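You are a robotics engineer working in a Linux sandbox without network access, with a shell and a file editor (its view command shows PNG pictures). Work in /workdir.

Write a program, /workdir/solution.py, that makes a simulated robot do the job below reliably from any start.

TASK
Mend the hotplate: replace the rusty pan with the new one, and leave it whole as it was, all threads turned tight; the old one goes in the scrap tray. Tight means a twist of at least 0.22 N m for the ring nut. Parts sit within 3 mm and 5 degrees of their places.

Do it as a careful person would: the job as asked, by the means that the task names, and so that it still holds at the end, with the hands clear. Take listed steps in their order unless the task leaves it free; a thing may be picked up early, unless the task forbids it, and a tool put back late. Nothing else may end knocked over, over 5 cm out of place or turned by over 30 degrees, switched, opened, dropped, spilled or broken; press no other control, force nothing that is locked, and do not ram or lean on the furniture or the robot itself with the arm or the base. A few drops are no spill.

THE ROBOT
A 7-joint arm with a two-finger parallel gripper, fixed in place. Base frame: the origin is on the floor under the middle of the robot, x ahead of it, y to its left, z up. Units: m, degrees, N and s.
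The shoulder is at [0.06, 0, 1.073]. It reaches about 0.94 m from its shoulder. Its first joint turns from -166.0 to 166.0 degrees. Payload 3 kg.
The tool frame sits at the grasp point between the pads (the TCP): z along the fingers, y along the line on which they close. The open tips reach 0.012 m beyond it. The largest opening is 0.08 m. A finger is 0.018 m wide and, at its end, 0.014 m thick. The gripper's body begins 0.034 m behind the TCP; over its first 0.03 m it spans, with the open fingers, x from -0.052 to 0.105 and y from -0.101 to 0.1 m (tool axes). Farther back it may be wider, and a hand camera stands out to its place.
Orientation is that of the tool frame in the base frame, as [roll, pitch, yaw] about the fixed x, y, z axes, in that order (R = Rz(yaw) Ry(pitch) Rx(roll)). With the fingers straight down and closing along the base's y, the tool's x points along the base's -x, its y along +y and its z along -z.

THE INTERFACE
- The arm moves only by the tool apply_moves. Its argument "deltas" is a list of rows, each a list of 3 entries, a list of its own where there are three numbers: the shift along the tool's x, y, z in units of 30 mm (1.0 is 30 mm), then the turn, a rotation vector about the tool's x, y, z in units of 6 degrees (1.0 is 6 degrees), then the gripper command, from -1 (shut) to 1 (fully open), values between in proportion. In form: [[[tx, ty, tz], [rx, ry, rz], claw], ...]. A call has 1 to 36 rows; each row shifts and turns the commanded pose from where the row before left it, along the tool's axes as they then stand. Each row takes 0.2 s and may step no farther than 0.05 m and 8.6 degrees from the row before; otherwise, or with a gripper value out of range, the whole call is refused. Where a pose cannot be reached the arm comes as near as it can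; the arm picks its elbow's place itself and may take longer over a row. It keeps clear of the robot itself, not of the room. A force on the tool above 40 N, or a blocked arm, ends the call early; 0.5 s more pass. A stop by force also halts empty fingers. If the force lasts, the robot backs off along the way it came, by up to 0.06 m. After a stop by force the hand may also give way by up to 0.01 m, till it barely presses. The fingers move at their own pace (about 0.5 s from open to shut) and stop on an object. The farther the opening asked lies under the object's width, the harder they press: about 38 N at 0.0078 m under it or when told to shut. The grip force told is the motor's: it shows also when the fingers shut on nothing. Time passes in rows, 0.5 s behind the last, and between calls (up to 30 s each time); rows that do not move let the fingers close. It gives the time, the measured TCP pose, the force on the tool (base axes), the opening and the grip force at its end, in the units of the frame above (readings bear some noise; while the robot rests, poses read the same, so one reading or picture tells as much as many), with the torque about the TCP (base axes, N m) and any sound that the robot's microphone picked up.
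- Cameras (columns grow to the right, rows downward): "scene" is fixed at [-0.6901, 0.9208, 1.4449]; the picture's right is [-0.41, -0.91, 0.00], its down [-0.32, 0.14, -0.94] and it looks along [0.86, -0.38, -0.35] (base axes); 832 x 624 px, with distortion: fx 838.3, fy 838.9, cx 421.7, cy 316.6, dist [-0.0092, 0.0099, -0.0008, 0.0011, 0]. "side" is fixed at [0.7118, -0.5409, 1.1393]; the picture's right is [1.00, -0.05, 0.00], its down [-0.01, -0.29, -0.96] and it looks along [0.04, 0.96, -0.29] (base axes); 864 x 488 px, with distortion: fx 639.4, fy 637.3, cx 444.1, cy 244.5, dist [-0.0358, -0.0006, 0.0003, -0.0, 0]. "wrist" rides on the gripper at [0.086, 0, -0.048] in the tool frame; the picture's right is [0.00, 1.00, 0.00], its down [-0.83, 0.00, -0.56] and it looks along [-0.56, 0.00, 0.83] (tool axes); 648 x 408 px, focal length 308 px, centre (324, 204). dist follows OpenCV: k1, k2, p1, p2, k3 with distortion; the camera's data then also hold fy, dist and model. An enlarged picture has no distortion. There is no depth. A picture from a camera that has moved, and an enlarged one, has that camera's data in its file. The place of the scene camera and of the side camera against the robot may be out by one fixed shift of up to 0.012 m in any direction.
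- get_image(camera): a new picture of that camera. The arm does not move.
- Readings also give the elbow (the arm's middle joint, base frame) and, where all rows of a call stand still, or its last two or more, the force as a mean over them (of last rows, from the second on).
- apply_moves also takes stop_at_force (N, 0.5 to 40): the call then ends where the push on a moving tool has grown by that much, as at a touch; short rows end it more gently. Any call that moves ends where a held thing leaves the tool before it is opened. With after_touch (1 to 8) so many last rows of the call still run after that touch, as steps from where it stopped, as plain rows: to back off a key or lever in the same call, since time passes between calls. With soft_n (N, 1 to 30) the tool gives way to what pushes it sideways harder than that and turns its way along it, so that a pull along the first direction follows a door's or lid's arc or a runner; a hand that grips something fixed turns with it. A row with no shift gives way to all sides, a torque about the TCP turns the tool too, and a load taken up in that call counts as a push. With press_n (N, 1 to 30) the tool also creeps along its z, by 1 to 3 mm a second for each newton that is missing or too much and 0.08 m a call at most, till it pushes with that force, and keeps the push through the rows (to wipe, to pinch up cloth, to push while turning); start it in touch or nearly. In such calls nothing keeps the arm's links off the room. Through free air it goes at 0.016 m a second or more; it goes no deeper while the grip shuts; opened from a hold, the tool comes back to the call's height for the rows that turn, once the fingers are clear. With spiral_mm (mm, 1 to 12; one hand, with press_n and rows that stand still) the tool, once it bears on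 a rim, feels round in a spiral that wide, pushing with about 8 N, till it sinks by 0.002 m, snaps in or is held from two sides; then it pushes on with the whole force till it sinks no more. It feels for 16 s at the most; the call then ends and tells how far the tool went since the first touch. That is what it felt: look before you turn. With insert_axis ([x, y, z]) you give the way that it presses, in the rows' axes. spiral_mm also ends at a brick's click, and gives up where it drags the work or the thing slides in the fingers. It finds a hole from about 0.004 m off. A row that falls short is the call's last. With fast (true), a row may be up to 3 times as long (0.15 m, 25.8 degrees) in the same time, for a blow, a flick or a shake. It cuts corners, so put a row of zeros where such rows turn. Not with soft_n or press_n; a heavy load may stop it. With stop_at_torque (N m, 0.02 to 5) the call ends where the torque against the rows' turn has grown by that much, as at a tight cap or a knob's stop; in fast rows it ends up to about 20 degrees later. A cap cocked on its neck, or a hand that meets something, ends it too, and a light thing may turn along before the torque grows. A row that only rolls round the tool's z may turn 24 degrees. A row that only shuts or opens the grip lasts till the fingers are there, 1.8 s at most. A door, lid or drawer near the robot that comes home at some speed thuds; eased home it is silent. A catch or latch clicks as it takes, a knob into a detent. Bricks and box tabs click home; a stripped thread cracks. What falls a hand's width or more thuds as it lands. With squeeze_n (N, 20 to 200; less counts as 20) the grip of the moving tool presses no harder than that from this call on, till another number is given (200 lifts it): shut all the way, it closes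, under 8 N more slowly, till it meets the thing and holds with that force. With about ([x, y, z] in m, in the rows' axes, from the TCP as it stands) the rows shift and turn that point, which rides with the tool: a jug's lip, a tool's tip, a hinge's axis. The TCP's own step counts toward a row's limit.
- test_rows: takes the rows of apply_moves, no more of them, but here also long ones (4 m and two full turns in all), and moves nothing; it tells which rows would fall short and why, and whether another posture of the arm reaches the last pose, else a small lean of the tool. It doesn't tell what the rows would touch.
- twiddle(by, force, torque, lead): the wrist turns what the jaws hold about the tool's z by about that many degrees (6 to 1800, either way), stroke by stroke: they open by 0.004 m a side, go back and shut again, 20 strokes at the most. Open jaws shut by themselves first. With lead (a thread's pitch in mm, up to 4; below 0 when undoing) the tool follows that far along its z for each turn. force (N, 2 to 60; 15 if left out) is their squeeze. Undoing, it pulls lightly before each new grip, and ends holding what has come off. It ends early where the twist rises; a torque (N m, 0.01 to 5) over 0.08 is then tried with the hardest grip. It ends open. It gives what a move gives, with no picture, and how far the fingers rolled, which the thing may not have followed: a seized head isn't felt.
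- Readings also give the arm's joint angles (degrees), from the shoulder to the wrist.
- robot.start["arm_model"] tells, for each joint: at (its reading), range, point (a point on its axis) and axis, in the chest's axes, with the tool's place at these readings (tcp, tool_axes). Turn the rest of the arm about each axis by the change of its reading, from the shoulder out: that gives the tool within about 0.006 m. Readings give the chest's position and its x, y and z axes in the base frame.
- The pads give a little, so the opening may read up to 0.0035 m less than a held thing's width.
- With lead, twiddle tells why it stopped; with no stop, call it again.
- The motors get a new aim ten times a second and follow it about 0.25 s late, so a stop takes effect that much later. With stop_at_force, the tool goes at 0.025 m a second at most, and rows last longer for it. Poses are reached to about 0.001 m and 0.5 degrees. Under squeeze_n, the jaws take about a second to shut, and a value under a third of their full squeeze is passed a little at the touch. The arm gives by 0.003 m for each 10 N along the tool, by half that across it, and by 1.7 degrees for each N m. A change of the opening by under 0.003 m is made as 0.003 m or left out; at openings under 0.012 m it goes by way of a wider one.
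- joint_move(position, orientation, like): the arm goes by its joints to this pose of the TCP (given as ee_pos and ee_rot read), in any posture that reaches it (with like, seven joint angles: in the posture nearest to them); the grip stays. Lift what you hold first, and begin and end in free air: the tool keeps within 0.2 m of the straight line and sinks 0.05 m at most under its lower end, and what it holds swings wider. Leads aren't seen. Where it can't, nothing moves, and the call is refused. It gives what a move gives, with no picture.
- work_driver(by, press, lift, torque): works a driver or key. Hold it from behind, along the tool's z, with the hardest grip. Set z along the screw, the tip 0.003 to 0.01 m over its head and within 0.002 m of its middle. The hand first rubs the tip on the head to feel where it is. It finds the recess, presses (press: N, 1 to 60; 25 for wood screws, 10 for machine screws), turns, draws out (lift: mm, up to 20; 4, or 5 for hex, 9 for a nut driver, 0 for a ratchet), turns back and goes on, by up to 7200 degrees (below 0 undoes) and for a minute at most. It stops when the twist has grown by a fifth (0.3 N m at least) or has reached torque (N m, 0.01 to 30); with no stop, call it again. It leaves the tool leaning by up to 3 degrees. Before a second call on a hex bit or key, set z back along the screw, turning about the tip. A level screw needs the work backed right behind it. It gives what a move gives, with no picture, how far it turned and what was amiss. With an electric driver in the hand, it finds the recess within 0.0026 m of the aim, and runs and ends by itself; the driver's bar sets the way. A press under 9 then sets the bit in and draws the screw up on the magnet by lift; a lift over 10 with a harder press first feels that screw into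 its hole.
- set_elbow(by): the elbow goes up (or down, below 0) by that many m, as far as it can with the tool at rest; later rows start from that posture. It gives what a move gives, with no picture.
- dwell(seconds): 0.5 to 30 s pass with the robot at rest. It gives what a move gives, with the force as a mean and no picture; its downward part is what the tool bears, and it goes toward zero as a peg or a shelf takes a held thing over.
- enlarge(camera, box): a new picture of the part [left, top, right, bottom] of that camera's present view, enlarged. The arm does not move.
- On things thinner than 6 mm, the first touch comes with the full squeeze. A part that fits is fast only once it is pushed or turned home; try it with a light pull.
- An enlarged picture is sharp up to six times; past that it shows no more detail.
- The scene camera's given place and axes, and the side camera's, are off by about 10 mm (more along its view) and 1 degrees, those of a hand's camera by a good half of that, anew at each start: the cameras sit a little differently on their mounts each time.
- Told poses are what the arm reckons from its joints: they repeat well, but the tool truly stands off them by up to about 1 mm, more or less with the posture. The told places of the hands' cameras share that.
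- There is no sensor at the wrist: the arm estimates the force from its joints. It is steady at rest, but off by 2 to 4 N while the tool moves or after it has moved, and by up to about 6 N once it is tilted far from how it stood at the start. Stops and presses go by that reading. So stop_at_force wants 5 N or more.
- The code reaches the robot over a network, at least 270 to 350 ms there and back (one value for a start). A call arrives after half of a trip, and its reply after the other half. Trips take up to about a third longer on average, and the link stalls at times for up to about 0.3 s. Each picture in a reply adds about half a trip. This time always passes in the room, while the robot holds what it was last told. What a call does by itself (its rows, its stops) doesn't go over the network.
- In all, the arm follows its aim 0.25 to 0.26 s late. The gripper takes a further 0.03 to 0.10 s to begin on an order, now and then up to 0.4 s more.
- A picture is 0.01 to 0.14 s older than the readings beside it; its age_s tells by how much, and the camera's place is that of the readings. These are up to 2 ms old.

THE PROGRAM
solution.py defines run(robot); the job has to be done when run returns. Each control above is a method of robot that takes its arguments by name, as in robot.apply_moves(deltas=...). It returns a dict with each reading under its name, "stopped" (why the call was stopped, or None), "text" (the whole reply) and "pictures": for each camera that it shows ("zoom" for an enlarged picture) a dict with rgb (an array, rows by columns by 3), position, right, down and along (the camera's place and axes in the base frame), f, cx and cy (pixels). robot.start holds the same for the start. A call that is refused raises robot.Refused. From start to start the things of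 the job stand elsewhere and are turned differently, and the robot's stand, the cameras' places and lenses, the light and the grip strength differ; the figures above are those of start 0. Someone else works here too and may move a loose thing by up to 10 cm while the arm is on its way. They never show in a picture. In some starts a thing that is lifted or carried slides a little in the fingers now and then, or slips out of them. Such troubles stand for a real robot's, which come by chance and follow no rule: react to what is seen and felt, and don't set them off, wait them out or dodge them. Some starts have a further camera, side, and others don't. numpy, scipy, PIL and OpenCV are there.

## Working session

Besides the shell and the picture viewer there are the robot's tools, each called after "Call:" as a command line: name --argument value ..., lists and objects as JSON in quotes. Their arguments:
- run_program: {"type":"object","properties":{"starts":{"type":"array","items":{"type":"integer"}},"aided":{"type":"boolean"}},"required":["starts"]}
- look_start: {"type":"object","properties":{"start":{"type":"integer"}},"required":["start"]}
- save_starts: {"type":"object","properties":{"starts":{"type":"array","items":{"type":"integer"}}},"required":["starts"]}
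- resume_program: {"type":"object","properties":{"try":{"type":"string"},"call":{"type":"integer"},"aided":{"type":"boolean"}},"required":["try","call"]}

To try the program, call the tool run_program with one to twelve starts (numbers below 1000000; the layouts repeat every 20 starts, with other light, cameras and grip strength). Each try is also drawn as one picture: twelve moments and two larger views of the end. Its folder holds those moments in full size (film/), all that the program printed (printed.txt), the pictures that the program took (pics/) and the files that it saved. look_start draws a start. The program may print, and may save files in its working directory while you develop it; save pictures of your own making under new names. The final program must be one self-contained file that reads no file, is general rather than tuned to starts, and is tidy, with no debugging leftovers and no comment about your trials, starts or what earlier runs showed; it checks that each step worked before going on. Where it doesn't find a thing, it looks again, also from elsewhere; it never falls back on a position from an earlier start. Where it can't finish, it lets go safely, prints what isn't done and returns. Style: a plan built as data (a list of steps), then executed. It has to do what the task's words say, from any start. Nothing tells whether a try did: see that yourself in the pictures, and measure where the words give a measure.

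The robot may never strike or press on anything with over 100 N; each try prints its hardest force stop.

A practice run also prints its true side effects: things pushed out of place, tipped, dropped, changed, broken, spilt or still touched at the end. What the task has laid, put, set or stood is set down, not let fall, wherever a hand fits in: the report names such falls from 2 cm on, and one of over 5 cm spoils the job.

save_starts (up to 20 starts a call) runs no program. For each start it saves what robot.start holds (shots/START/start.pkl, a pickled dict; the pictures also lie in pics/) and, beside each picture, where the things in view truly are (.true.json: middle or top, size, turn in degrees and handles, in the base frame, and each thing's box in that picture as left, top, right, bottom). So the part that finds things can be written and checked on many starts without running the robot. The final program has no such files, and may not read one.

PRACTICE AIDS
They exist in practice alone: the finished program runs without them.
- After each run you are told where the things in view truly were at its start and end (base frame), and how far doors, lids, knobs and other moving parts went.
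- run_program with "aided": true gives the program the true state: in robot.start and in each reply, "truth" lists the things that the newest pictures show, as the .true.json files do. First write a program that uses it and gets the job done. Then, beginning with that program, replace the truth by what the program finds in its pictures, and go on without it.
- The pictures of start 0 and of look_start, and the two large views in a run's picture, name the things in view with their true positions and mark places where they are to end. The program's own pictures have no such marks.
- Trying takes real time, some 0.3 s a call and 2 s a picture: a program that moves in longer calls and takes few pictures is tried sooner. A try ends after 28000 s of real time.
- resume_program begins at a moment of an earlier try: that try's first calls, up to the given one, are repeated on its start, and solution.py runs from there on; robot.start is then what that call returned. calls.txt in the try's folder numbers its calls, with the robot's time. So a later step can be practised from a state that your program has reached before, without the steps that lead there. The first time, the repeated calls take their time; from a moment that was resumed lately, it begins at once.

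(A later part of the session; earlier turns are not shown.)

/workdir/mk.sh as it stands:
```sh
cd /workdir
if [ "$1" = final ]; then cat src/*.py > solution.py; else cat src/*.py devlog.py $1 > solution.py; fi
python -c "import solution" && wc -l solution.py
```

```bash
cd /workdir && cat runs/075_start1006/log.txt | head -80; cat odd.py; cat devlog.py
```

```text
 603.1   v1 glance tray 0.97/1.00 hotplate 0.93/1.00 grate 0.96/1.00 cap 0.93/0.84 crown 0.94/1.00 nut 0.94/1.00 pan 0.91/1.00 pan 0.96/1.00
 603.1 STEP[273] fit new pan
 612.2      slanted 0.93 at [775.3 224.2 764.9] tilt 9.9 ERR [ 0.3  1.2 -0.1]
 612.2   v2 follow new pan score 0.93 shown 1.00 at [775.3 224.2 764.9] tilt 9.9 ERR [ 0.3  1.2 -0.1]
 617.4   gripped at tilt 23 roll -62 off [ 0.4  0.2 -0.3]
 620.7   stop[281] apply_moves stopped in row 2: the held thing left the tool; the  [-0.4 -1.6 -1.7] gap 0.0
 620.7   GIVE UP gap 0.0
 620.7   v2 LOSE new pan
 623.6 TROUBLE in take the new pan did not come up with the fingers
 646.1      slanted 0.93 at [774.  224.4 764.6] tilt 9.9 ERR [-0.   1.4 -0.4]
 646.1   v5 examine new pan True flat 0.69 at [774.  224.4 764.6] tilt 9.9 ERR [-0.   1.4 -0.4] cpu 4
 654.9   v6 glance tray 0.98/1.00 hotplate 0.92/1.00 grate 0.96/1.00 cap 0.92/0.84 crown 0.93/1.00 nut 0.93/1.00 pan 0.90/1.00 pan 0.96/1.00
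 654.9 STEP[297] fit new pan
 664.3      slanted 0.90 at [774.3 223.8 765.1] tilt 10.1 ERR [0.3 0.8 0.1]
 664.3   v7 follow new pan score 0.90 shown 1.00 at [774.3 223.8 765.1] tilt 10.1 ERR [0.3 0.8 0.1]
 669.5   gripped at tilt 22 roll -62 off [ 0.  -0.1  0.3]
 673.0   taken gap 2.3 force 41.7
 681.5   elbow -100 -> -21 [  6.3  32.7  13.9 101.9  32.2  59.5 -33.7] moved [-0.2  0.4 -0.3]
 682.9   v8 held new pan None score 0.92 shown 0.86 at [587.6 336.6 885.3] tilt 2.6 ERR [-0.4  0.6  0.3] changed [-2.   1.2  1.4] 3.8
 682.9   v8 follow hotplate score 0.90 shown 0.42 at [590.1 338.5 778.5] tilt 0.0 ERR [  0.1   2.5 -14.5]
 689.7   v9 held new pan None score 0.92 shown 0.86 at [590.1 338.6 884.1] tilt 0.2 ERR [0.1 0.6 0.1] changed [-0.  -0.  -0.1] 1.2
 689.7   v9 follow hotplate score 0.93 shown 0.46 at [590.3 338.4 778.4] tilt 0.0 ERR [  0.3   2.4 -14.6]
 689.7   lined up tilt 34 roll 7 droop 0.0
 698.5   let go, off [-0.2  0.1  0.3]
 704.0   v10 follow hotplate score 0.91 shown 0.64 at [590.3 338.  778.6] tilt 0.0 ERR [  0.3   2.  -14.4]
 704.0   v10 follow new pan score 0.91 shown 0.91 at [589.9 338.7 819.2] tilt 0.0 ERR [-0.1  0.7  0.2]
 711.1   v11 glance tray 0.97/1.00 hotplate 0.93/0.98 grate 0.95/1.00 cap 0.97/1.00 crown 0.93/1.00 nut 0.94/1.00 pan 0.91/1.00 pan 0.94/0.93
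 711.1 STEP[328] fit ring nut
 719.7   v12 follow ring nut score 0.95 shown 1.00 at [741.6  68.  754.7] tilt 0.0 ERR [ 0.6  1.  -0.3]
 724.5   gripped at tilt 0 roll -21 off [ 0.7 -0.7  0.4]
 728.8   taken gap 36.5 force 41.6
 739.7   v13 held ring nut None score 0.94 shown 0.93 at [590.4 337.9 883. ] tilt 0.2 ERR [0.4 0.9 0. ] changed [ 0.1  0.  -0.4] 0.3
 739.7   v13 follow hotplate score 0.94 shown 0.59 at [590.  338.3 778.5] tilt 0.0 ERR [ -0.    2.3 -14.5]
 739.7   lined up tilt 0 roll -0 droop 0.0
 747.2   let go, off [ 0.2 -0.2 -0.4]
 752.7   v14 follow hotplate score 0.87 shown 0.71 at [589.7 338.  778.7] tilt 0.0 ERR [  0.7   2.  -14.3]
 752.7   v14 follow ring nut score 0.93 shown 0.79 at [589.6 337.7 825.8] tilt 0.0 ERR [-0.4  0.7  0.8]
 759.9   v15 glance tray 0.97/1.00 hotplate 0.92/0.96 grate 0.95/1.00 cap 0.97/1.00 crown 0.93/1.00 nut 0.92/0.80 pan 0.92/1.00 pan 0.95/0.88
 759.9 STEP[353] tighten ring nut
 766.8   v16 follow hotplate score 0.88 shown 0.70 at [589.5 338.2 778.6] tilt 0.0 ERR [  0.5   2.2 -14.4]
 766.8   v16 follow ring nut score 0.93 shown 0.79 at [589.5 338.  825.8] tilt 0.0 ERR [-0.5  1.   0.8]
 772.3   gripped at tilt 0 roll -0 off [-0.1  0.2 -0.8]
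 824.4   twiddle 720.0 None [-0.14, 0.09, 0.03] [0.5898, 0.3376, 0.8287]
 887.4   twiddle 564.0 None [0.01, 0.15, 0.1] [0.589, 0.3372, 0.8274]
 899.7   stop[362] twiddle the twist at the wrist rose to the torque asked for [ 0.3 -1.8  0.2] gap 0.0555
 899.7   twiddle 1.0 the twist at the wrist rose to the torque asked for [0.27, 0.06, 0.05] [0.5887, 0.3373, 0.8275]
 905.1   v17 follow hotplate score 0.93 shown 0.70 at [588.9 337.8 778.2] tilt 0.0 ERR [  0.9   1.8 -14.8]
 905.1   v17 follow ring nut score 0.97 shown 0.75 at [588.9 337.3 820.6] tilt 0.0 ERR [-0.1  1.3 -0.4]
 912.4   v18 glance tray 0.97/1.00 hotplate 0.92/0.97 grate 0.96/1.00 cap 0.97/1.00 crown 0.93/1.00 nut 0.92/0.78 pan 0.92/1.00 pan 0.95/0.88
 912.4 STEP[371] fit flame crown
 920.1   v19 follow flame crown score 0.92 shown 1.00 at [695.8 128.3 757. ] tilt 0.0 ERR [ 0.8  0.3 -0. ]
 925.0   gripped at tilt 0 roll 79 off [ 0.5 -0.1  0.5]
 929.1   taken gap 53.2 force 41.4
 938.7   v20 held flame crown None score 0.95 shown 0.93 at [588.7 337.9 884.2] tilt 0.3 ERR [-0.3  0.9  0.2] changed [ 0.3  0.  -0.2] 0.3
 938.7   v20 follow hotplate score 0.91 shown 0.56 at [588.6 337.5 778.5] tilt 0.0 ERR [  0.6   1.5 -14.5]
 938.7   lined up tilt 0 roll -1 droop 0.0
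 945.4   let go, off [ 0.  -0.7 -0. ]
 950.8   v21 follow hotplate score 0.91 shown 0.78 at [589.  337.7 778.4] tilt 0.0 ERR [  1.    1.7 -14.6]
 950.8   v21 follow flame crown score 0.94 shown 0.90 at [589.  337.1 839. ] tilt 0.0 ERR [-0.   1.1 -0. ]
 958.0   v22 glance tray 0.98/1.00 hotplate 0.93/0.96 grate 0.96/1.00 cap 0.98/1.00 crown 0.89/0.92 nut 0.00/0.14 pan 0.92/1.00 pan 0.98/0.83
 958.0 STEP[396] fit burner cap
 967.3   v23 follow burner cap score 0.99 shown 1.00 at [713.3 202.3 754.3] tilt 0.0 ERR [ 0.3  1.3 -0.7]
 972.2   gripped at tilt 0 roll 118 off [-0.   0.2 -0. ]
 976.1   stop[405] apply_moves stopped in row 2: the held thing left the tool; the  [-0.4 -0.4 -0.8] gap 0.0
 976.1   GIVE UP gap 0.0
 976.1   v23 LOSE burner cap
 979.0 TROUBLE in take the burner cap did not come up with the fingers
 999.2   v26 examine burner cap True flat 0.98 at [716.3 205.5 754.5] tilt 0.0 ERR [ 0.3  1.5 -0.5] cpu 1
1005.2   v27 glance tray 0.98/1.00 hotplate 0.92/0.96 grate 0.96/1.00 cap 0.97/1.00 crown 0.89/0.92 nut 0.00/0.14 pan 0.92/1.00 pan 0.98/0.83
1005.2 STEP[421] fit burner cap
1014.5   v28 follow burner cap score 0.98 shown 1.00 at [716.  205.3 754.4] tilt 0.0 ERR [ 0.   1.3 -0.6]
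1019.4   gripped at tilt 0 roll 118 off [-0.1 -0.2  0.2]
1023.5   taken gap 54.5 force 41.8
1032.1   v29 held burner cap None score 0.93 shown 0.94 at [589.  336.7 891.9] tilt 0.1 ERR [-0.   0.7 -0.1] changed [-0.4 -0.   0.2] 0.2
1032.1   v29 follow hotplate score 0.91 shown 0.59 at [589.  337.6 778.3] tilt 0.0 ERR [  1.    1.6 -14.7]
1032.1   lined up tilt 0 roll -1 droop 0.0
1038.4   let go, off [ 0.9 -0.5  0.3]
1043.9   v30 follow hotplate score 0.91 shown 0.66 at [588.7 337.7 778.2] tilt 0.0 ERR [  0.7   1.7 -14.8]
1043.9   v30 follow burner cap score 0.97 shown 1.00 at [590.  336.8 849.6] tilt 0.0 ERR [ 0.   0.8 -0.4]
1050.8   elbow -101 -> -84 [ 55.7 -31.6 -25.2 129.8 -12.7  79.5 -10.1] moved [ 0.1  0.  -0.2]
import sys,re,glob
import numpy as np, os; LIM=int(os.environ.get("LIM",14))
for run in sorted(sum((glob.glob('/workdir/runs/%s*'%a) for a in sys.argv[1:]),[])):
    print("==",run.split("/")[-1]); k=0
    for l in open(run+'/log.txt'):
        l=l.rstrip(); odd=bool(re.search('TROUBLE|DROPPED|HINDRANCE|GIVE UP gap [1-9]|examine|LOSE|slanted|False|REFUSED|left the tool|END|heard',l))
        if 'stop[' in l and 'twiddle' not in l: odd=True
        m=re.search(r'score ([\d.]+)',l)
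        if m and float(m[1])<0.72: odd=True
        m=re.search(r'ERR \[(.*?)\]',l)
        if m and 'survey' not in l:
            e=np.array(m[1].split(),float)
            if 'hotplate' in l: e[2]+=15
            if abs(e[:2]).max()>3 or abs(e[2])>2: odd=True
        if 'glance' in l:
            bad=[x for x in re.findall(r'(\w+) ([\d.]+)/([\d.]+)',l) if float(x[1])<0.62 and float(x[2])>0.55]
            if bad: print(l[:22],bad)
            continue
        m=re.search(r'droop ([\d.]+)',l)
        if m and float(m[1])>25: odd=True
        m=re.search(r'let go, off \[(.*?)\]',l)
        if m and abs(np.array(m[1].split(),float)).max()>3: odd=True
        if re.search(r'examine (scrap tray|new pan) True flat 0.[89]|let go, off .*[0-9]{3}|END',l): odd=False
        if odd and (k:=k+1)<=LIM: print(re.sub(' +',' ',l)[:170])


# ====================================================================== DEV LOGGING (not in the final program)
import pickle as _pickle, time as _time
np.set_printoptions(precision=1, suppress=True, linewidth=220)
_S = dict(n=0, t=0.0, truth={}, f=None, job=None)
_NAMES = {'board': 'maple pastry board'}
def _log(*a):
    if _S['f'] is None: _S['f'] = open('log.txt', 'w')
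    print('%6.1f' % _S['t'], *a, file=_S['f'], flush=True)
class _Robot:
    def __init__(s, r):
        s._r = r; s.start = r.start; s.Refused = r.Refused
    def __getattr__(s, name):
        f = getattr(s._r, name)
        def call(**k):
            try: out = f(**k)
            except s.Refused as e:
                _log('REFUSED', name, e); raise
            _S['calls'] = _S.get('calls', 0) + 1
            _S['ff'] = out.get('finger_force')
            _S['t'] = out.get('time_s', _S['t'])
            if out.get('stopped') and name != 'get_image' and 'as much as was asked' not in out['stopped']: _log('  stop[%d]' % _S['calls'], name, out['stopped'][:52], np.array(out.get('ft_force')), 'gap', out.get('finger_gap'))
            if name == 'twiddle': _log('  twiddle', out.get('fingers rolled'), out['stopped'], out['moment'], out['ee_pos'])
            if k.get('spiral_mm'): _log('  spiral', out['stopped'], np.array(out['ft_force']), 'off', (np.array(out['ee_pos']) - place_of(_S['landing'])) / MM, out['text'][-300:] if _S.setdefault('sp', []).append(1) or len(_S['sp']) < 2 else '')
            if name == 'joint_move': _log('  joint_move', np.array(k['like']), np.array(out['joint angles']), out['ee_pos'])
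            if out.get('heard'): _log('  heard', out['heard'])
            if name == 'get_image':
                _S['truth'] = {t['name']: t for t in out.get('truth') or [] if 'centre' in t}; _S['pic'] = out['pictures']['wrist']
            return out
        return call
def _err(thing, pose=None):
    pose = thing.pose if pose is None else pose
    t = _S['truth'].get(_NAMES.get(thing.name, thing.name))
    if pose is None: return 'None'
    mid = transform(pose, thing.height / 2 * UP)
    return 'at %s tilt %.1f' % (mid / MM, tilt_of(pose)) + (' ERR %s' % ((mid - np.array(t['centre'])) / MM) if t else '')
def _wrap(cls, name, after=None, before=None):
    f = getattr(cls, name)
    def g(self, *a, **k):
        if before: before(self, *a, **k)
        t = _time.process_time()
        try: r = f(self, *a, **k)
        except Trouble as e:
            if not getattr(e, 'logged', 0): _log('TROUBLE in', name, e); e.logged = 1
            raise
        _S['cpu'] = _time.process_time() - t
        if after: after(self, r, *a, **k)
        return r
    setattr(cls, name, g)
def _saved(self, view, *a):
    n = _S['n'] = _S['n'] + 1; p = _S['pic']
    cv2.imwrite('v%03d.png' % n, p['rgb'][:, :, ::-1])
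    _pickle.dump(dict(hand=view.hand, gap=self.arm.gap, f=p['f'], cx=p['cx'], cy=p['cy'], truth=_S['truth'], mount=self.eye.mount, gains=self.gains, held=self.held and self.held.name, hold=self.hold, call=_S['calls'],
                      poses={t.name: t.pose for t in [*self.bench.things, self.bench.table, self.bench.backdrop]}, table=self.bench.table.half, lost={t.name: v for t, v in self.lost.items()}, tight=self.tightened), open('v%03d.pkl' % n, 'wb'))
def _sc(self, view, thing):
    return 'score %.2f shown %.2f' % (self.eye.score([view], thing), self.eye.shown(view, thing))
def _held(self, r):
    part = self.held; part.pose = self.view.hand @ self.hold; s = _sc(self, self.view, part); e = _err(part); part.pose = None
    d = inv(_S['hold']) @ self.hold
    _log('  v%d held' % _S['n'], part.name, r, s, e, 'changed', (place_of(self.hold) - place_of(_S['hold'])) / MM, '%.1f' % norm(turn_of(d)))
def _glanced(self, view):
    _log('  v%d glance' % _S['n'], ' '.join('%s %.2f/%.2f' % (t.name.split()[-1], self.eye.search([view], t, [t.pose], nearby(6, 2))[0][0], self.eye.shown(view, t)) for t in self.bench.things[1:] if t.pose is not None))
_wrap(Lookout, 'look', _saved)
_wrap(Lookout, 'overview', lambda self, v, target, *a: _glanced(self, v) if not a and self.bench.table.pose is not None else None)
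_wrap(Lookout, 'survey', lambda self, r: _log('survey: gains', self.gains * 100, 'mount', (place_of(self.eye.mount) - place_of(NOMINAL_MOUNT)) / MM, 'body', _err(self.bench.body), 'board', _err(self.bench.board), 'table', self.bench.table.half / MM))
_wrap(Lookout, 'follow', lambda self, r, view, thing: _log('  v%d follow' % _S['n'], thing.name, _sc(self, view, thing), _err(thing)))
_wrap(Lookout, 'sight_held', _held, lambda self: _S.update(hold=self.hold))
_wrap(Lookout, 'lose', None, lambda self, thing, near: _log('  v%d LOSE' % _S['n'], thing.name))
_wrap(Lookout, 'examine', lambda self, r, thing, pose: _log('  v%d examine' % _S['n'], thing.name, r, 'flat %.2f' % _S['pin'], _err(thing), 'cpu %.0f' % _S['cpu']))
_wrap(Eye, 'pinpoint', lambda self, r, v, thing, *a: _log('     slanted %.2f' % r[0], _err(thing, r[1])))
_wrap(Lookout, 'lying_flat', lambda self, r, *a: _S.update(pin=r[0]))
for _n in ('set_aside', 'scrap', 'fit', 'tighten'):
    _wrap(Job, _n, None, lambda self, part, _n=_n: _log('STEP[%d]' % _S['calls'], _n, part.name))
_wrap(Job, 'close_in', lambda self, grip, part, *a: _log('  gripped at tilt %.0f roll %.0f off' % (tilt_of(self.arm.hand), self.arm.roll(self.arm.hand)), (place_of(self.arm.hand) - place_of(part.pose @ grip)) / MM))
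_wrap(Job, 'take', lambda self, r, part, place: _log('  taken gap %.1f force %s' % (self.arm.gap / MM, _S['ff'])))
_wrap(Job, 'line_up', lambda self, r, place: (_S.update(landing=r[0]), _log('  lined up tilt %.0f roll %.0f droop %.1f' % (tilt_of(r[0]), self.arm.roll(r[0]), r[1] / MM))))
_wrap(Job, 'give_up', None, lambda self: _log('  GIVE UP gap %.1f' % (self.arm.gap / MM)))
_wrap(Bench, 'hindrance', lambda self, r, part: _log('  HINDRANCE', r.name) if r else None)
_wrap(Job, 'let_go', None, lambda self, part: self.held and _log('  let go, off', (place_of(self.arm.hand) - place_of(_S.get('landing', np.eye(4)))) / MM))
def _swivel(a): return (a.elbow - a.shoulder) @ heading(a.bearing(a.hand @ frame(WRIST_HEIGHT * UP)) + 90) / MM
_wrap(Arm, 'raise_elbow', lambda a, r: _log('  elbow %.0f -> %.0f' % (_S['sw'], _swivel(a)), np.array(a.joints), 'moved', (place_of(a.hand) - _S['swp']) / MM) if abs(_S['sw']) > 80 else None, lambda a: _S.update(sw=_swivel(a), swp=place_of(a.hand)))
for _n in ('put', 'take_stock'): _wrap(Job, _n)
_run = run
def run(robot):
    t = _time.process_time()
    try: _run(_Robot(robot))
    finally: _log('END cpu %.0f' % (_time.process_time() - t), 'pictures', _S['n'])
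```

View /workdir/runs/075_start1006/film.png

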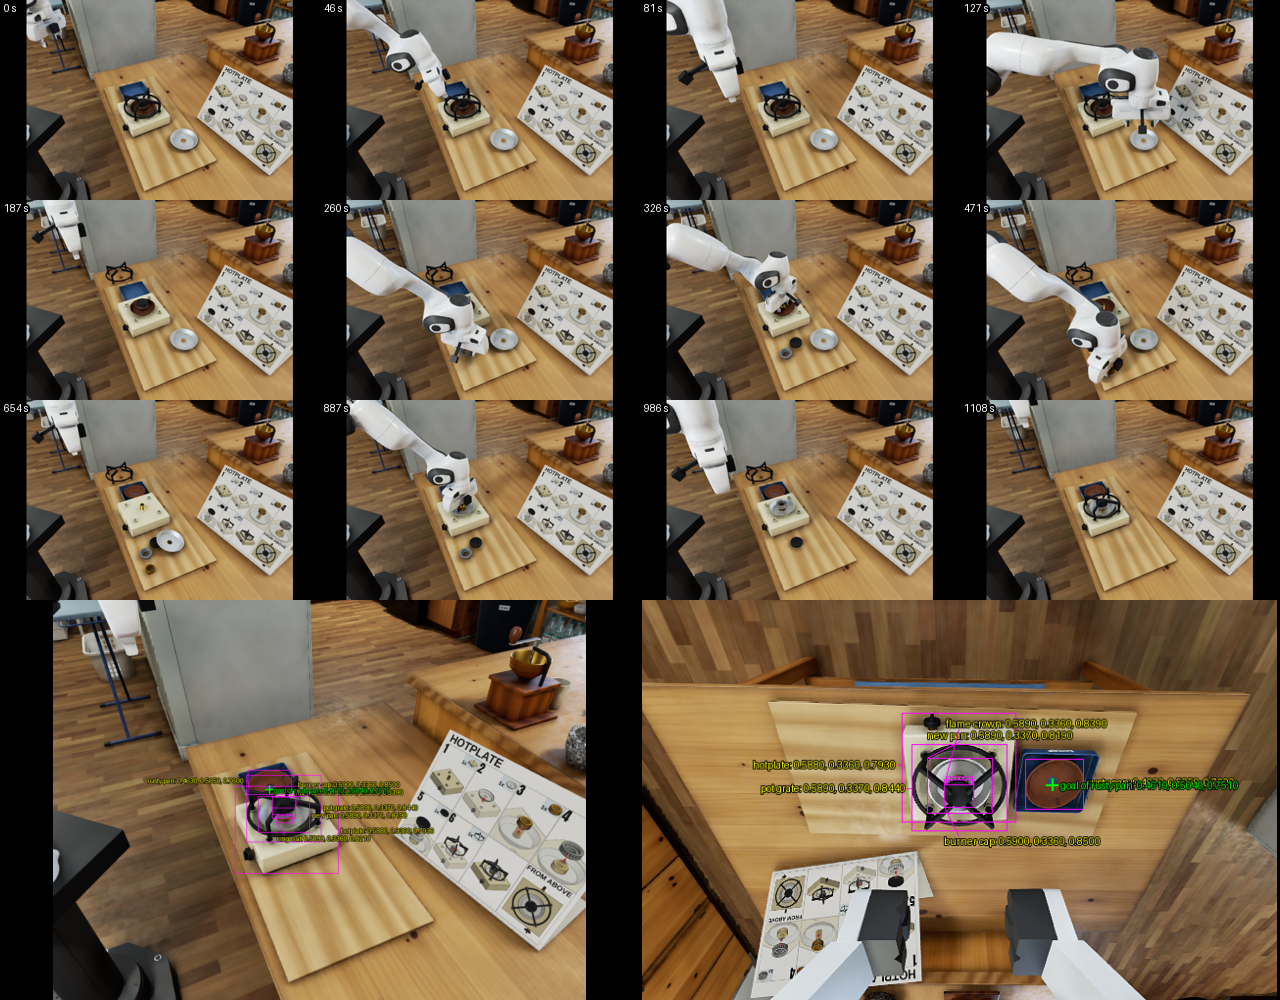

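```bash
cd /workdir && rm -rf old/src_075 && cp -r src old/src_075 && ./mk.sh piles.py
```

```text
1790 solution.py
```

Call:
run_program --starts '[406,407,408,409,410,411,412,413]' --aided true

```text
start 406: the program ran to its end; ended at 1255 s after 539 calls; force stops 0; side effects: none; picture: runs/076_start406/film.png
truly, at the start (base frame, m): hotplate middle [0.591, 0.336, 0.793], turned -42.0 degrees; new pan middle [0.828, 0.26, 0.756], turned -82.0 degrees; flame crown middle [0.592, 0.337, 0.839], turned -42.0 degrees; burner cap middle [0.592, 0.337, 0.85], turned -42.0 degrees; pot grate middle [0.592, 0.337, 0.844], turned -42.0 degrees; ring nut middle [0.592, 0.337, 0.821], turned -42.0 degrees; rusty pan middle [0.592, 0.337, 0.819], turned -42.0 degrees; scrap tray top [0.462, 0.503, 0.751], turned -46.0 degrees; scrap tray middle [0.462, 0.503, 0.759], turned -46.0 degrees; maple pastry board middle [0.622, 0.352, 0.741], turned -46.0 degrees
truly, at the end (base frame, m): hotplate middle [0.589, 0.336, 0.793], turned -42.0 degrees; new pan middle [0.59, 0.337, 0.819], turned -172.0 degrees; flame crown middle [0.59, 0.337, 0.839], turned -43.0 degrees; burner cap middle [0.59, 0.337, 0.85], turned -42.0 degrees; pot grate middle [0.591, 0.337, 0.844], turned -42.0 degrees; ring nut middle [0.59, 0.337, 0.821], turned -22.0 degrees; rusty pan middle [0.462, 0.504, 0.76], turned 138.0 degrees; scrap tray top [0.461, 0.503, 0.751], turned -46.0 degrees
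Trouble: the burner cap did not come up with the fingers.
Trouble: dropped on purpose.
Trouble: the flame crown did not come up with the fingers.
Trouble: dropped on purpose.
Trouble: dropped on purpose.
The hotplate is mended.

start 407: the program ran to its end; ended at 1235 s after 518 calls; force stops 0; side effects: none; picture: runs/076_start407/film.png
truly, at the start (base frame, m): hotplate middle [0.608, 0.281, 0.793], turned -46.0 degrees; new pan middle [0.74, 0.157, 0.756], turned -46.0 degrees; flame crown middle [0.608, 0.282, 0.839], turned -46.0 degrees; burner cap middle [0.608, 0.282, 0.85], turned -46.0 degrees; pot grate middle [0.608, 0.282, 0.844], turned -46.0 degrees; ring nut middle [0.608, 0.282, 0.821], turned -46.0 degrees; rusty pan middle [0.608, 0.282, 0.819], turned -46.0 degrees; scrap tray top [0.447, 0.451, 0.751], turned -46.0 degrees; scrap tray middle [0.447, 0.451, 0.759], turned -46.0 degrees; maple pastry board middle [0.608, 0.3, 0.741], turned -46.0 degrees
truly, at the end (base frame, m): hotplate middle [0.607, 0.281, 0.793], turned -47.0 degrees; new pan middle [0.608, 0.282, 0.819], turned -153.0 degrees; flame crown middle [0.607, 0.282, 0.839], turned -178.0 degrees; burner cap middle [0.606, 0.282, 0.85], turned -47.0 degrees; pot grate middle [0.608, 0.282, 0.844], turned -47.0 degrees; ring nut middle [0.607, 0.282, 0.821], turned -64.0 degrees; rusty pan middle [0.449, 0.452, 0.76], turned 128.0 degrees; scrap tray top [0.447, 0.451, 0.751], turned -46.0 degrees
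Trouble: dropped on purpose.
Trouble: dropped on purpose.
Trouble: dropped on purpose.
Trouble: the ring nut did not come up with the fingers.
The hotplate is mended.

start 408: the program ran to its end; ended at 1276 s after 568 calls; force stops 0; side effects: none; picture: runs/076_start408/film.png
truly, at the start (base frame, m): hotplate middle [0.566, 0.281, 0.793], turned -50.0 degrees; new pan middle [0.791, 0.206, 0.756], turned 138.0 degrees; flame crown middle [0.567, 0.282, 0.839], turned -50.0 degrees; burner cap middle [0.567, 0.282, 0.85], turned -50.0 degrees; pot grate middle [0.567, 0.282, 0.844], turned -50.0 degrees; ring nut middle [0.567, 0.282, 0.821], turned -50.0 degrees; rusty pan middle [0.567, 0.282, 0.819], turned -50.0 degrees; scrap tray top [0.45, 0.469, 0.751], turned -47.0 degrees; maple pastry board middle [0.608, 0.315, 0.741], turned -47.0 degrees
truly, at the end (base frame, m): hotplate middle [0.565, 0.281, 0.793], turned -50.0 degrees; new pan middle [0.566, 0.282, 0.819], turned 157.0 degrees; flame crown middle [0.567, 0.282, 0.839], turned -51.0 degrees; burner cap middle [0.566, 0.282, 0.85], turned -48.0 degrees; pot grate middle [0.566, 0.282, 0.844], turned -50.0 degrees; ring nut middle [0.566, 0.282, 0.821], turned -26.0 degrees; rusty pan middle [0.45, 0.47, 0.76], turned 117.0 degrees; scrap tray top [0.45, 0.469, 0.751], turned -47.0 degrees
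Trouble: dropped on purpose.
Trouble: the pot grate did not come up with the fingers.
Trouble: the load slipped out on the way.
Trouble: the load slipped out on the way.
Trouble: dropped on purpose.
Trouble: the load slipped out on the way.
Trouble: the pot grate did not come up with the fingers.
The hotplate is mended.

start 409: the program ran to its end; ended at 1157 s after 511 calls; force stops 0; side effects: none; picture: runs/076_start409/film.png
truly, at the start (base frame, m): hotplate middle [0.619, 0.46, 0.793], turned -40.0 degrees; new pan middle [0.783, 0.357, 0.756], turned -45.0 degrees; flame crown middle [0.619, 0.461, 0.839], turned -40.0 degrees; burner cap middle [0.619, 0.461, 0.85], turned -40.0 degrees; pot grate middle [0.619, 0.461, 0.844], turned -40.0 degrees; ring nut middle [0.619, 0.461, 0.821], turned -40.0 degrees; rusty pan middle [0.619, 0.461, 0.819], turned -40.0 degrees; scrap tray top [0.484, 0.645, 0.751], turned -45.0 degrees
truly, at the end (base frame, m): hotplate middle [0.618, 0.46, 0.793], turned -39.0 degrees; new pan middle [0.619, 0.462, 0.819], turned 23.0 degrees; flame crown middle [0.619, 0.46, 0.839], turned -29.0 degrees; burner cap middle [0.618, 0.46, 0.85], turned -40.0 degrees; pot grate middle [0.619, 0.461, 0.844], turned -40.0 degrees; ring nut middle [0.619, 0.46, 0.821], turned -17.0 degrees; rusty pan middle [0.483, 0.645, 0.76], turned -19.0 degrees; scrap tray top [0.484, 0.645, 0.751], turned -45.0 degrees
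Trouble: dropped on purpose.
Trouble: dropped on purpose.
Trouble: dropped on purpose.
Trouble: the flame crown is not where it should be.
The hotplate is mended.

start 410: the program ran to its end; ended at 1131 s after 500 calls; force stops 0; side effects: none; picture: runs/076_start410/film.png
truly, at the start (base frame, m): hotplate middle [0.627, 0.375, 0.793], turned -39.0 degrees; new pan middle [0.792, 0.269, 0.756], turned -44.0 degrees; flame crown middle [0.627, 0.376, 0.839], turned -39.0 degrees; burner cap middle [0.627, 0.376, 0.85], turned -39.0 degrees; pot grate middle [0.627, 0.376, 0.844], turned -39.0 degrees; ring nut middle [0.627, 0.376, 0.821], turned -39.0 degrees; rusty pan middle [0.627, 0.376, 0.819], turned -39.0 degrees; scrap tray top [0.491, 0.554, 0.751], turned -44.0 degrees
truly, at the end (base frame, m): hotplate middle [0.624, 0.375, 0.793], turned -39.0 degrees; new pan middle [0.624, 0.377, 0.819], turned -11.0 degrees; flame crown middle [0.625, 0.376, 0.839], turned -39.0 degrees; burner cap middle [0.625, 0.377, 0.85], turned -40.0 degrees; pot grate middle [0.625, 0.377, 0.844], turned -40.0 degrees; ring nut middle [0.625, 0.376, 0.821], turned 48.0 degrees; rusty pan middle [0.49, 0.553, 0.76], turned -15.0 degrees; scrap tray top [0.491, 0.554, 0.751], turned -44.0 degrees
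Trouble: dropped on purpose.
Trouble: dropped on purpose.
The hotplate is mended.

start 411: the program ran to its end; ended at 1433 s after 619 calls; force stops 0; side effects: none; picture: runs/076_start411/film.png
truly, at the start (base frame, m): hotplate middle [0.535, 0.393, 0.793], turned -49.0 degrees; new pan middle [0.673, 0.226, 0.756], turned 108.0 degrees; flame crown middle [0.536, 0.394, 0.839], turned -49.0 degrees; burner cap middle [0.536, 0.394, 0.85], turned -49.0 degrees; pot grate middle [0.536, 0.394, 0.844], turned -49.0 degrees; ring nut middle [0.536, 0.394, 0.821], turned -49.0 degrees; rusty pan middle [0.536, 0.394, 0.819], turned -49.0 degrees; scrap tray top [0.417, 0.573, 0.751], turned -48.0 degrees; maple pastry board middle [0.572, 0.417, 0.741], turned -48.0 degrees
truly, at the end (base frame, m): hotplate middle [0.533, 0.392, 0.793], turned -51.0 degrees; new pan middle [0.533, 0.392, 0.819], turned -173.0 degrees; flame crown middle [0.534, 0.393, 0.839], turned -47.0 degrees; burner cap middle [0.739, 0.042, 0.743], turned 10.0 degrees; pot grate middle [0.857, 0.056, 0.769], turned -45.0 degrees; ring nut middle [0.533, 0.392, 0.821], turned -71.0 degrees; rusty pan middle [0.416, 0.574, 0.76], turned -5.0 degrees; scrap tray top [0.417, 0.573, 0.751], turned -48.0 degrees; maple pastry board middle [0.572, 0.417, 0.741], turned -48.0 degrees
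Trouble: dropped on purpose.
Trouble: dropped on purpose.
Trouble: dropped on purpose.
Trouble: the fingers met something on their way to the flame crown.
Trouble: the fingers met something on their way to the burner cap.
Trouble: the fingers met something on their way to the burner cap.
Trouble: the fingers met something on their way to the burner cap.
Trouble: the fingers met something on their way to the burner cap.
Trouble: the fingers met something on their way to the burner cap.
Trouble: the fingers met something on their way to the burner cap.
Trouble: the fingers met something on their way to the burner cap.
Trouble: the fingers met something on their way to the burner cap.
Not done: fit the burner cap; fit the pot grate.

start 412: the program ran to its end; ended at 1133 s after 496 calls; force stops 0; side effects: none; picture: runs/076_start412/film.png
truly, at the start (base frame, m): hotplate middle [0.722, 0.45, 0.793], turned -38.0 degrees; new pan middle [0.838, 0.27, 0.756], turned 122.0 degrees; flame crown middle [0.722, 0.451, 0.839], turned -38.0 degrees; burner cap middle [0.722, 0.451, 0.85], turned -38.0 degrees; pot grate middle [0.722, 0.451, 0.844], turned -38.0 degrees; ring nut middle [0.722, 0.451, 0.821], turned -38.0 degrees; rusty pan middle [0.722, 0.451, 0.819], turned -38.0 degrees; scrap tray top [0.543, 0.573, 0.751], turned -43.0 degrees
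truly, at the end (base frame, m): hotplate middle [0.714, 0.446, 0.793], turned -38.0 degrees; new pan middle [0.715, 0.447, 0.819], turned 143.0 degrees; flame crown middle [0.714, 0.447, 0.839], turned -39.0 degrees; burner cap middle [0.714, 0.447, 0.85], turned -38.0 degrees; pot grate middle [0.715, 0.447, 0.844], turned -38.0 degrees; ring nut middle [0.714, 0.447, 0.821], turned 135.0 degrees; rusty pan middle [0.544, 0.575, 0.76], turned -23.0 degrees; scrap tray top [0.544, 0.574, 0.751], turned -44.0 degrees
Trouble: dropped on purpose.
Trouble: dropped on purpose.
Trouble: dropped on purpose.
The hotplate is mended.

start 413: the program ran to its end; ended at 1208 s after 510 calls; force stops 0; side effects: none; picture: runs/076_start413/film.png
truly, at the start (base frame, m): hotplate middle [0.625, 0.426, 0.793], turned -43.0 degrees; new pan middle [0.72, 0.198, 0.756], turned 140.0 degrees; flame crown middle [0.626, 0.426, 0.839], turned -43.0 degrees; burner cap middle [0.626, 0.426, 0.85], turned -43.0 degrees; pot grate middle [0.626, 0.426, 0.844], turned -43.0 degrees; ring nut middle [0.626, 0.426, 0.821], turned -43.0 degrees; rusty pan middle [0.626, 0.426, 0.819], turned -43.0 degrees; scrap tray top [0.438, 0.519, 0.751], turned -43.0 degrees; scrap tray middle [0.438, 0.519, 0.759], turned -43.0 degrees
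truly, at the end (base frame, m): hotplate middle [0.625, 0.425, 0.793], turned -43.0 degrees; new pan middle [0.624, 0.426, 0.819], turned -148.0 degrees; flame crown middle [0.626, 0.426, 0.839], turned -53.0 degrees; burner cap middle [0.626, 0.427, 0.85], turned -42.0 degrees; pot grate middle [0.626, 0.426, 0.844], turned 47.0 degrees; ring nut middle [0.625, 0.426, 0.821], turned 150.0 degrees; rusty pan middle [0.437, 0.519, 0.76], turned 0.0 degrees; scrap tray top [0.438, 0.519, 0.751], turned -43.0 degrees
Trouble: dropped on purpose.
Trouble: dropped on purpose.
Trouble: dropped on purpose.
The hotplate is mended.
```

```bash
cd /workdir && LIM=60 python odd.py 076_start411; LIM=12 python odd.py 076_start412 076_start409 076_start408
```

```text
== 076_start411
 154.7 DROPPED pot grate on new pan off 35 fall 82
 159.8 TROUBLE in set_aside dropped on purpose
 161.2 v18 LOSE pot grate
 182.1 v21 examine pot grate True flat 0.92 at [670.6 238. 783.8] tilt 0.0 ERR [-0.4 -1. 2.8] cpu 1
 198.4 slanted 0.94 at [670.8 238.7 780.8] tilt 0.2 ERR [-0.2 -0.3 -0.2]
 267.1 DROPPED burner cap on pot grate off 88 fall 28
 272.5 TROUBLE in set_aside dropped on purpose
 273.9 v27 LOSE burner cap
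 293.0 v30 examine burner cap True flat 0.94 at [738.4 42.2 742.9] tilt 0.0 ERR [-0.6 0.2 -0.1] cpu 1
 327.2 DROPPED flame crown on new pan off 47 fall 35
 332.8 TROUBLE in set_aside dropped on purpose
 334.2 v32 LOSE flame crown
 354.6 v35 examine flame crown True flat 0.89 at [689.4 226.3 760.7] tilt 0.0 ERR [-0.6 0.3 0.7] cpu 1
 380.4 v37 LOSE flame crown
 380.4 TROUBLE in close_in the fingers met something on their way to the flame crown
 400.1 v40 examine flame crown True flat 0.88 at [690.3 226.1 760.7] tilt 0.0 ERR [-0.7 0.1 0.7] cpu 1
1090.7 v74 LOSE burner cap
1090.7 TROUBLE in close_in the fingers met something on their way to the burner cap
1111.3 v77 examine burner cap True flat 0.95 at [738.5 42.5 743. ] tilt 0.0 ERR [-0.5 0.5 -0. ] cpu 1
1136.8 v79 LOSE burner cap
1136.8 TROUBLE in close_in the fingers met something on their way to the burner cap
1160.2 v82 examine burner cap True flat 0.94 at [738.5 42.2 742.9] tilt 0.0 ERR [-0.5 0.2 -0.1] cpu 1
1186.1 v84 LOSE burner cap
1186.1 TROUBLE in close_in the fingers met something on their way to the burner cap
1206.5 v87 examine burner cap True flat 0.95 at [738.4 42.3 742.9] tilt 0.0 ERR [-0.6 0.3 -0.1] cpu 1
1232.6 v89 LOSE burner cap
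1232.6 TROUBLE in close_in the fingers met something on their way to the burner cap
1253.1 v92 examine burner cap True flat 0.95 at [738.3 42.4 742.9] tilt 0.0 ERR [-0.7 0.4 -0.1] cpu 1
1281.0 v94 LOSE burner cap
1281.0 TROUBLE in close_in the fingers met something on their way to the burner cap
1304.0 v97 examine burner cap True flat 0.95 at [738.3 42.3 742.9] tilt 0.0 ERR [-0.7 0.3 -0.1] cpu 1
1329.8 v99 LOSE burner cap
1329.8 TROUBLE in close_in the fingers met something on their way to the burner cap
1353.5 v102 examine burner cap True flat 0.94 at [738.4 42.5 742.9] tilt 0.0 ERR [-0.6 0.5 -0.1] cpu 1
1379.4 v104 LOSE burner cap
1379.4 TROUBLE in close_in the fingers met something on their way to the burner cap
1400.0 v107 examine burner cap True flat 0.95 at [738.5 42.4 743. ] tilt 0.0 ERR [-0.5 0.4 -0. ] cpu 1
1428.1 v109 LOSE burner cap
1428.1 TROUBLE in close_in the fingers met something on their way to the burner cap
== 076_start408
 148.0 DROPPED pot grate on new pan off 105 fall 98
 152.9 TROUBLE in set_aside dropped on purpose
 154.2 v18 LOSE pot grate
 176.0 slanted 0.94 at [689. 205.9 812.3] tilt 24.0 ERR [-0. -0.1 -0.7]
 176.0 v21 examine pot grate True flat 0.57 at [689. 205.9 812.3] tilt 24.0 ERR [-0. -0.1 -0.7] cpu 15
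 205.1 slanted 0.95 at [688.9 205.7 812.6] tilt 24.0 ERR [-0.1 -0.3 -0.4]
 213.7 stop[95] apply_moves stopped in row 2: the held thing left the tool; the [ 2.4 0.1 -1.8] gap 0.0
 213.7 v23 LOSE pot grate
 216.5 TROUBLE in take the pot grate did not come up with the fingers
 238.0 slanted 0.95 at [688.1 204.8 812.4] tilt 23.9 ERR [ 0.1 -0.2 -0.6]
 238.0 v26 examine pot grate True flat 0.59 at [688.1 204.8 812.4] tilt 23.9 ERR [ 0.1 -0.2 -0.6] cpu 15
 269.8 slanted 0.95 at [688.1 204.6 812.6] tilt 23.9 ERR [ 0.1 -0.4 -0.4]
== 076_start409
 242.5 DROPPED flame crown on new pan off 55 fall 75
 247.8 TROUBLE in set_aside dropped on purpose
 249.0 v26 LOSE flame crown
 268.0 v29 examine flame crown True flat 0.85 at [763.4 368.1 761.6] tilt 0.0 ERR [ 0.4 -0.9 1.6] cpu 1
 573.3 DROPPED rusty pan on pot grate off 138 fall 28
 578.5 TROUBLE in scrap dropped on purpose
 579.8 v40 LOSE rusty pan
 598.3 v43 examine rusty pan True flat 0.88 at [192.3 681.3 744.7] tilt 0.0 ERR [1.3 0.3 0.7] cpu 1
 696.7 DROPPED new pan on flame crown off 36 fall 38
 701.7 TROUBLE in fit dropped on purpose
 703.0 v51 LOSE new pan
 723.5 slanted 0.91 at [851.5 145.7 764. ] tilt 7.4 ERR [ 0.5 -1.3 1. ]
== 076_start412
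 449.8 DROPPED ring nut on burner cap off 16 fall 28
 454.7 TROUBLE in set_aside dropped on purpose
 456.0 v31 LOSE ring nut
 485.0 slanted 0.00 at [841.7 494.1 762.6] tilt 60.4 ERR [ -1.3 355.1 -8.4]
 485.0 v34 examine ring nut False flat 0.00 at [858.3 501.5 755.5] tilt 0.0 ERR [ 15.3 362.5 -15.5] cpu 2
 503.6 slanted 0.90 at [843.5 139.4 771.6] tilt 1.2 ERR [0.5 0.4 0.6]
 503.6 v36 examine ring nut True flat 0.60 at [843.5 139.4 771.6] tilt 1.2 ERR [0.5 0.4 0.6] cpu 2
 520.4 slanted 0.90 at [843. 139.2 772. ] tilt 2.5 ERR [-0. 0.2 1. ]
 524.0 slanted 0.91 at [842.8 139.2 772.3] tilt 1.0 ERR [-0.2 0.2 1.3]
 527.6 slanted 0.91 at [843. 139.1 772.4] tilt 0.7 ERR [-0. 0.1 1.4]
 596.4 DROPPED rusty pan on ring nut off 40 fall 60
 601.2 TROUBLE in scrap dropped on purpose
```

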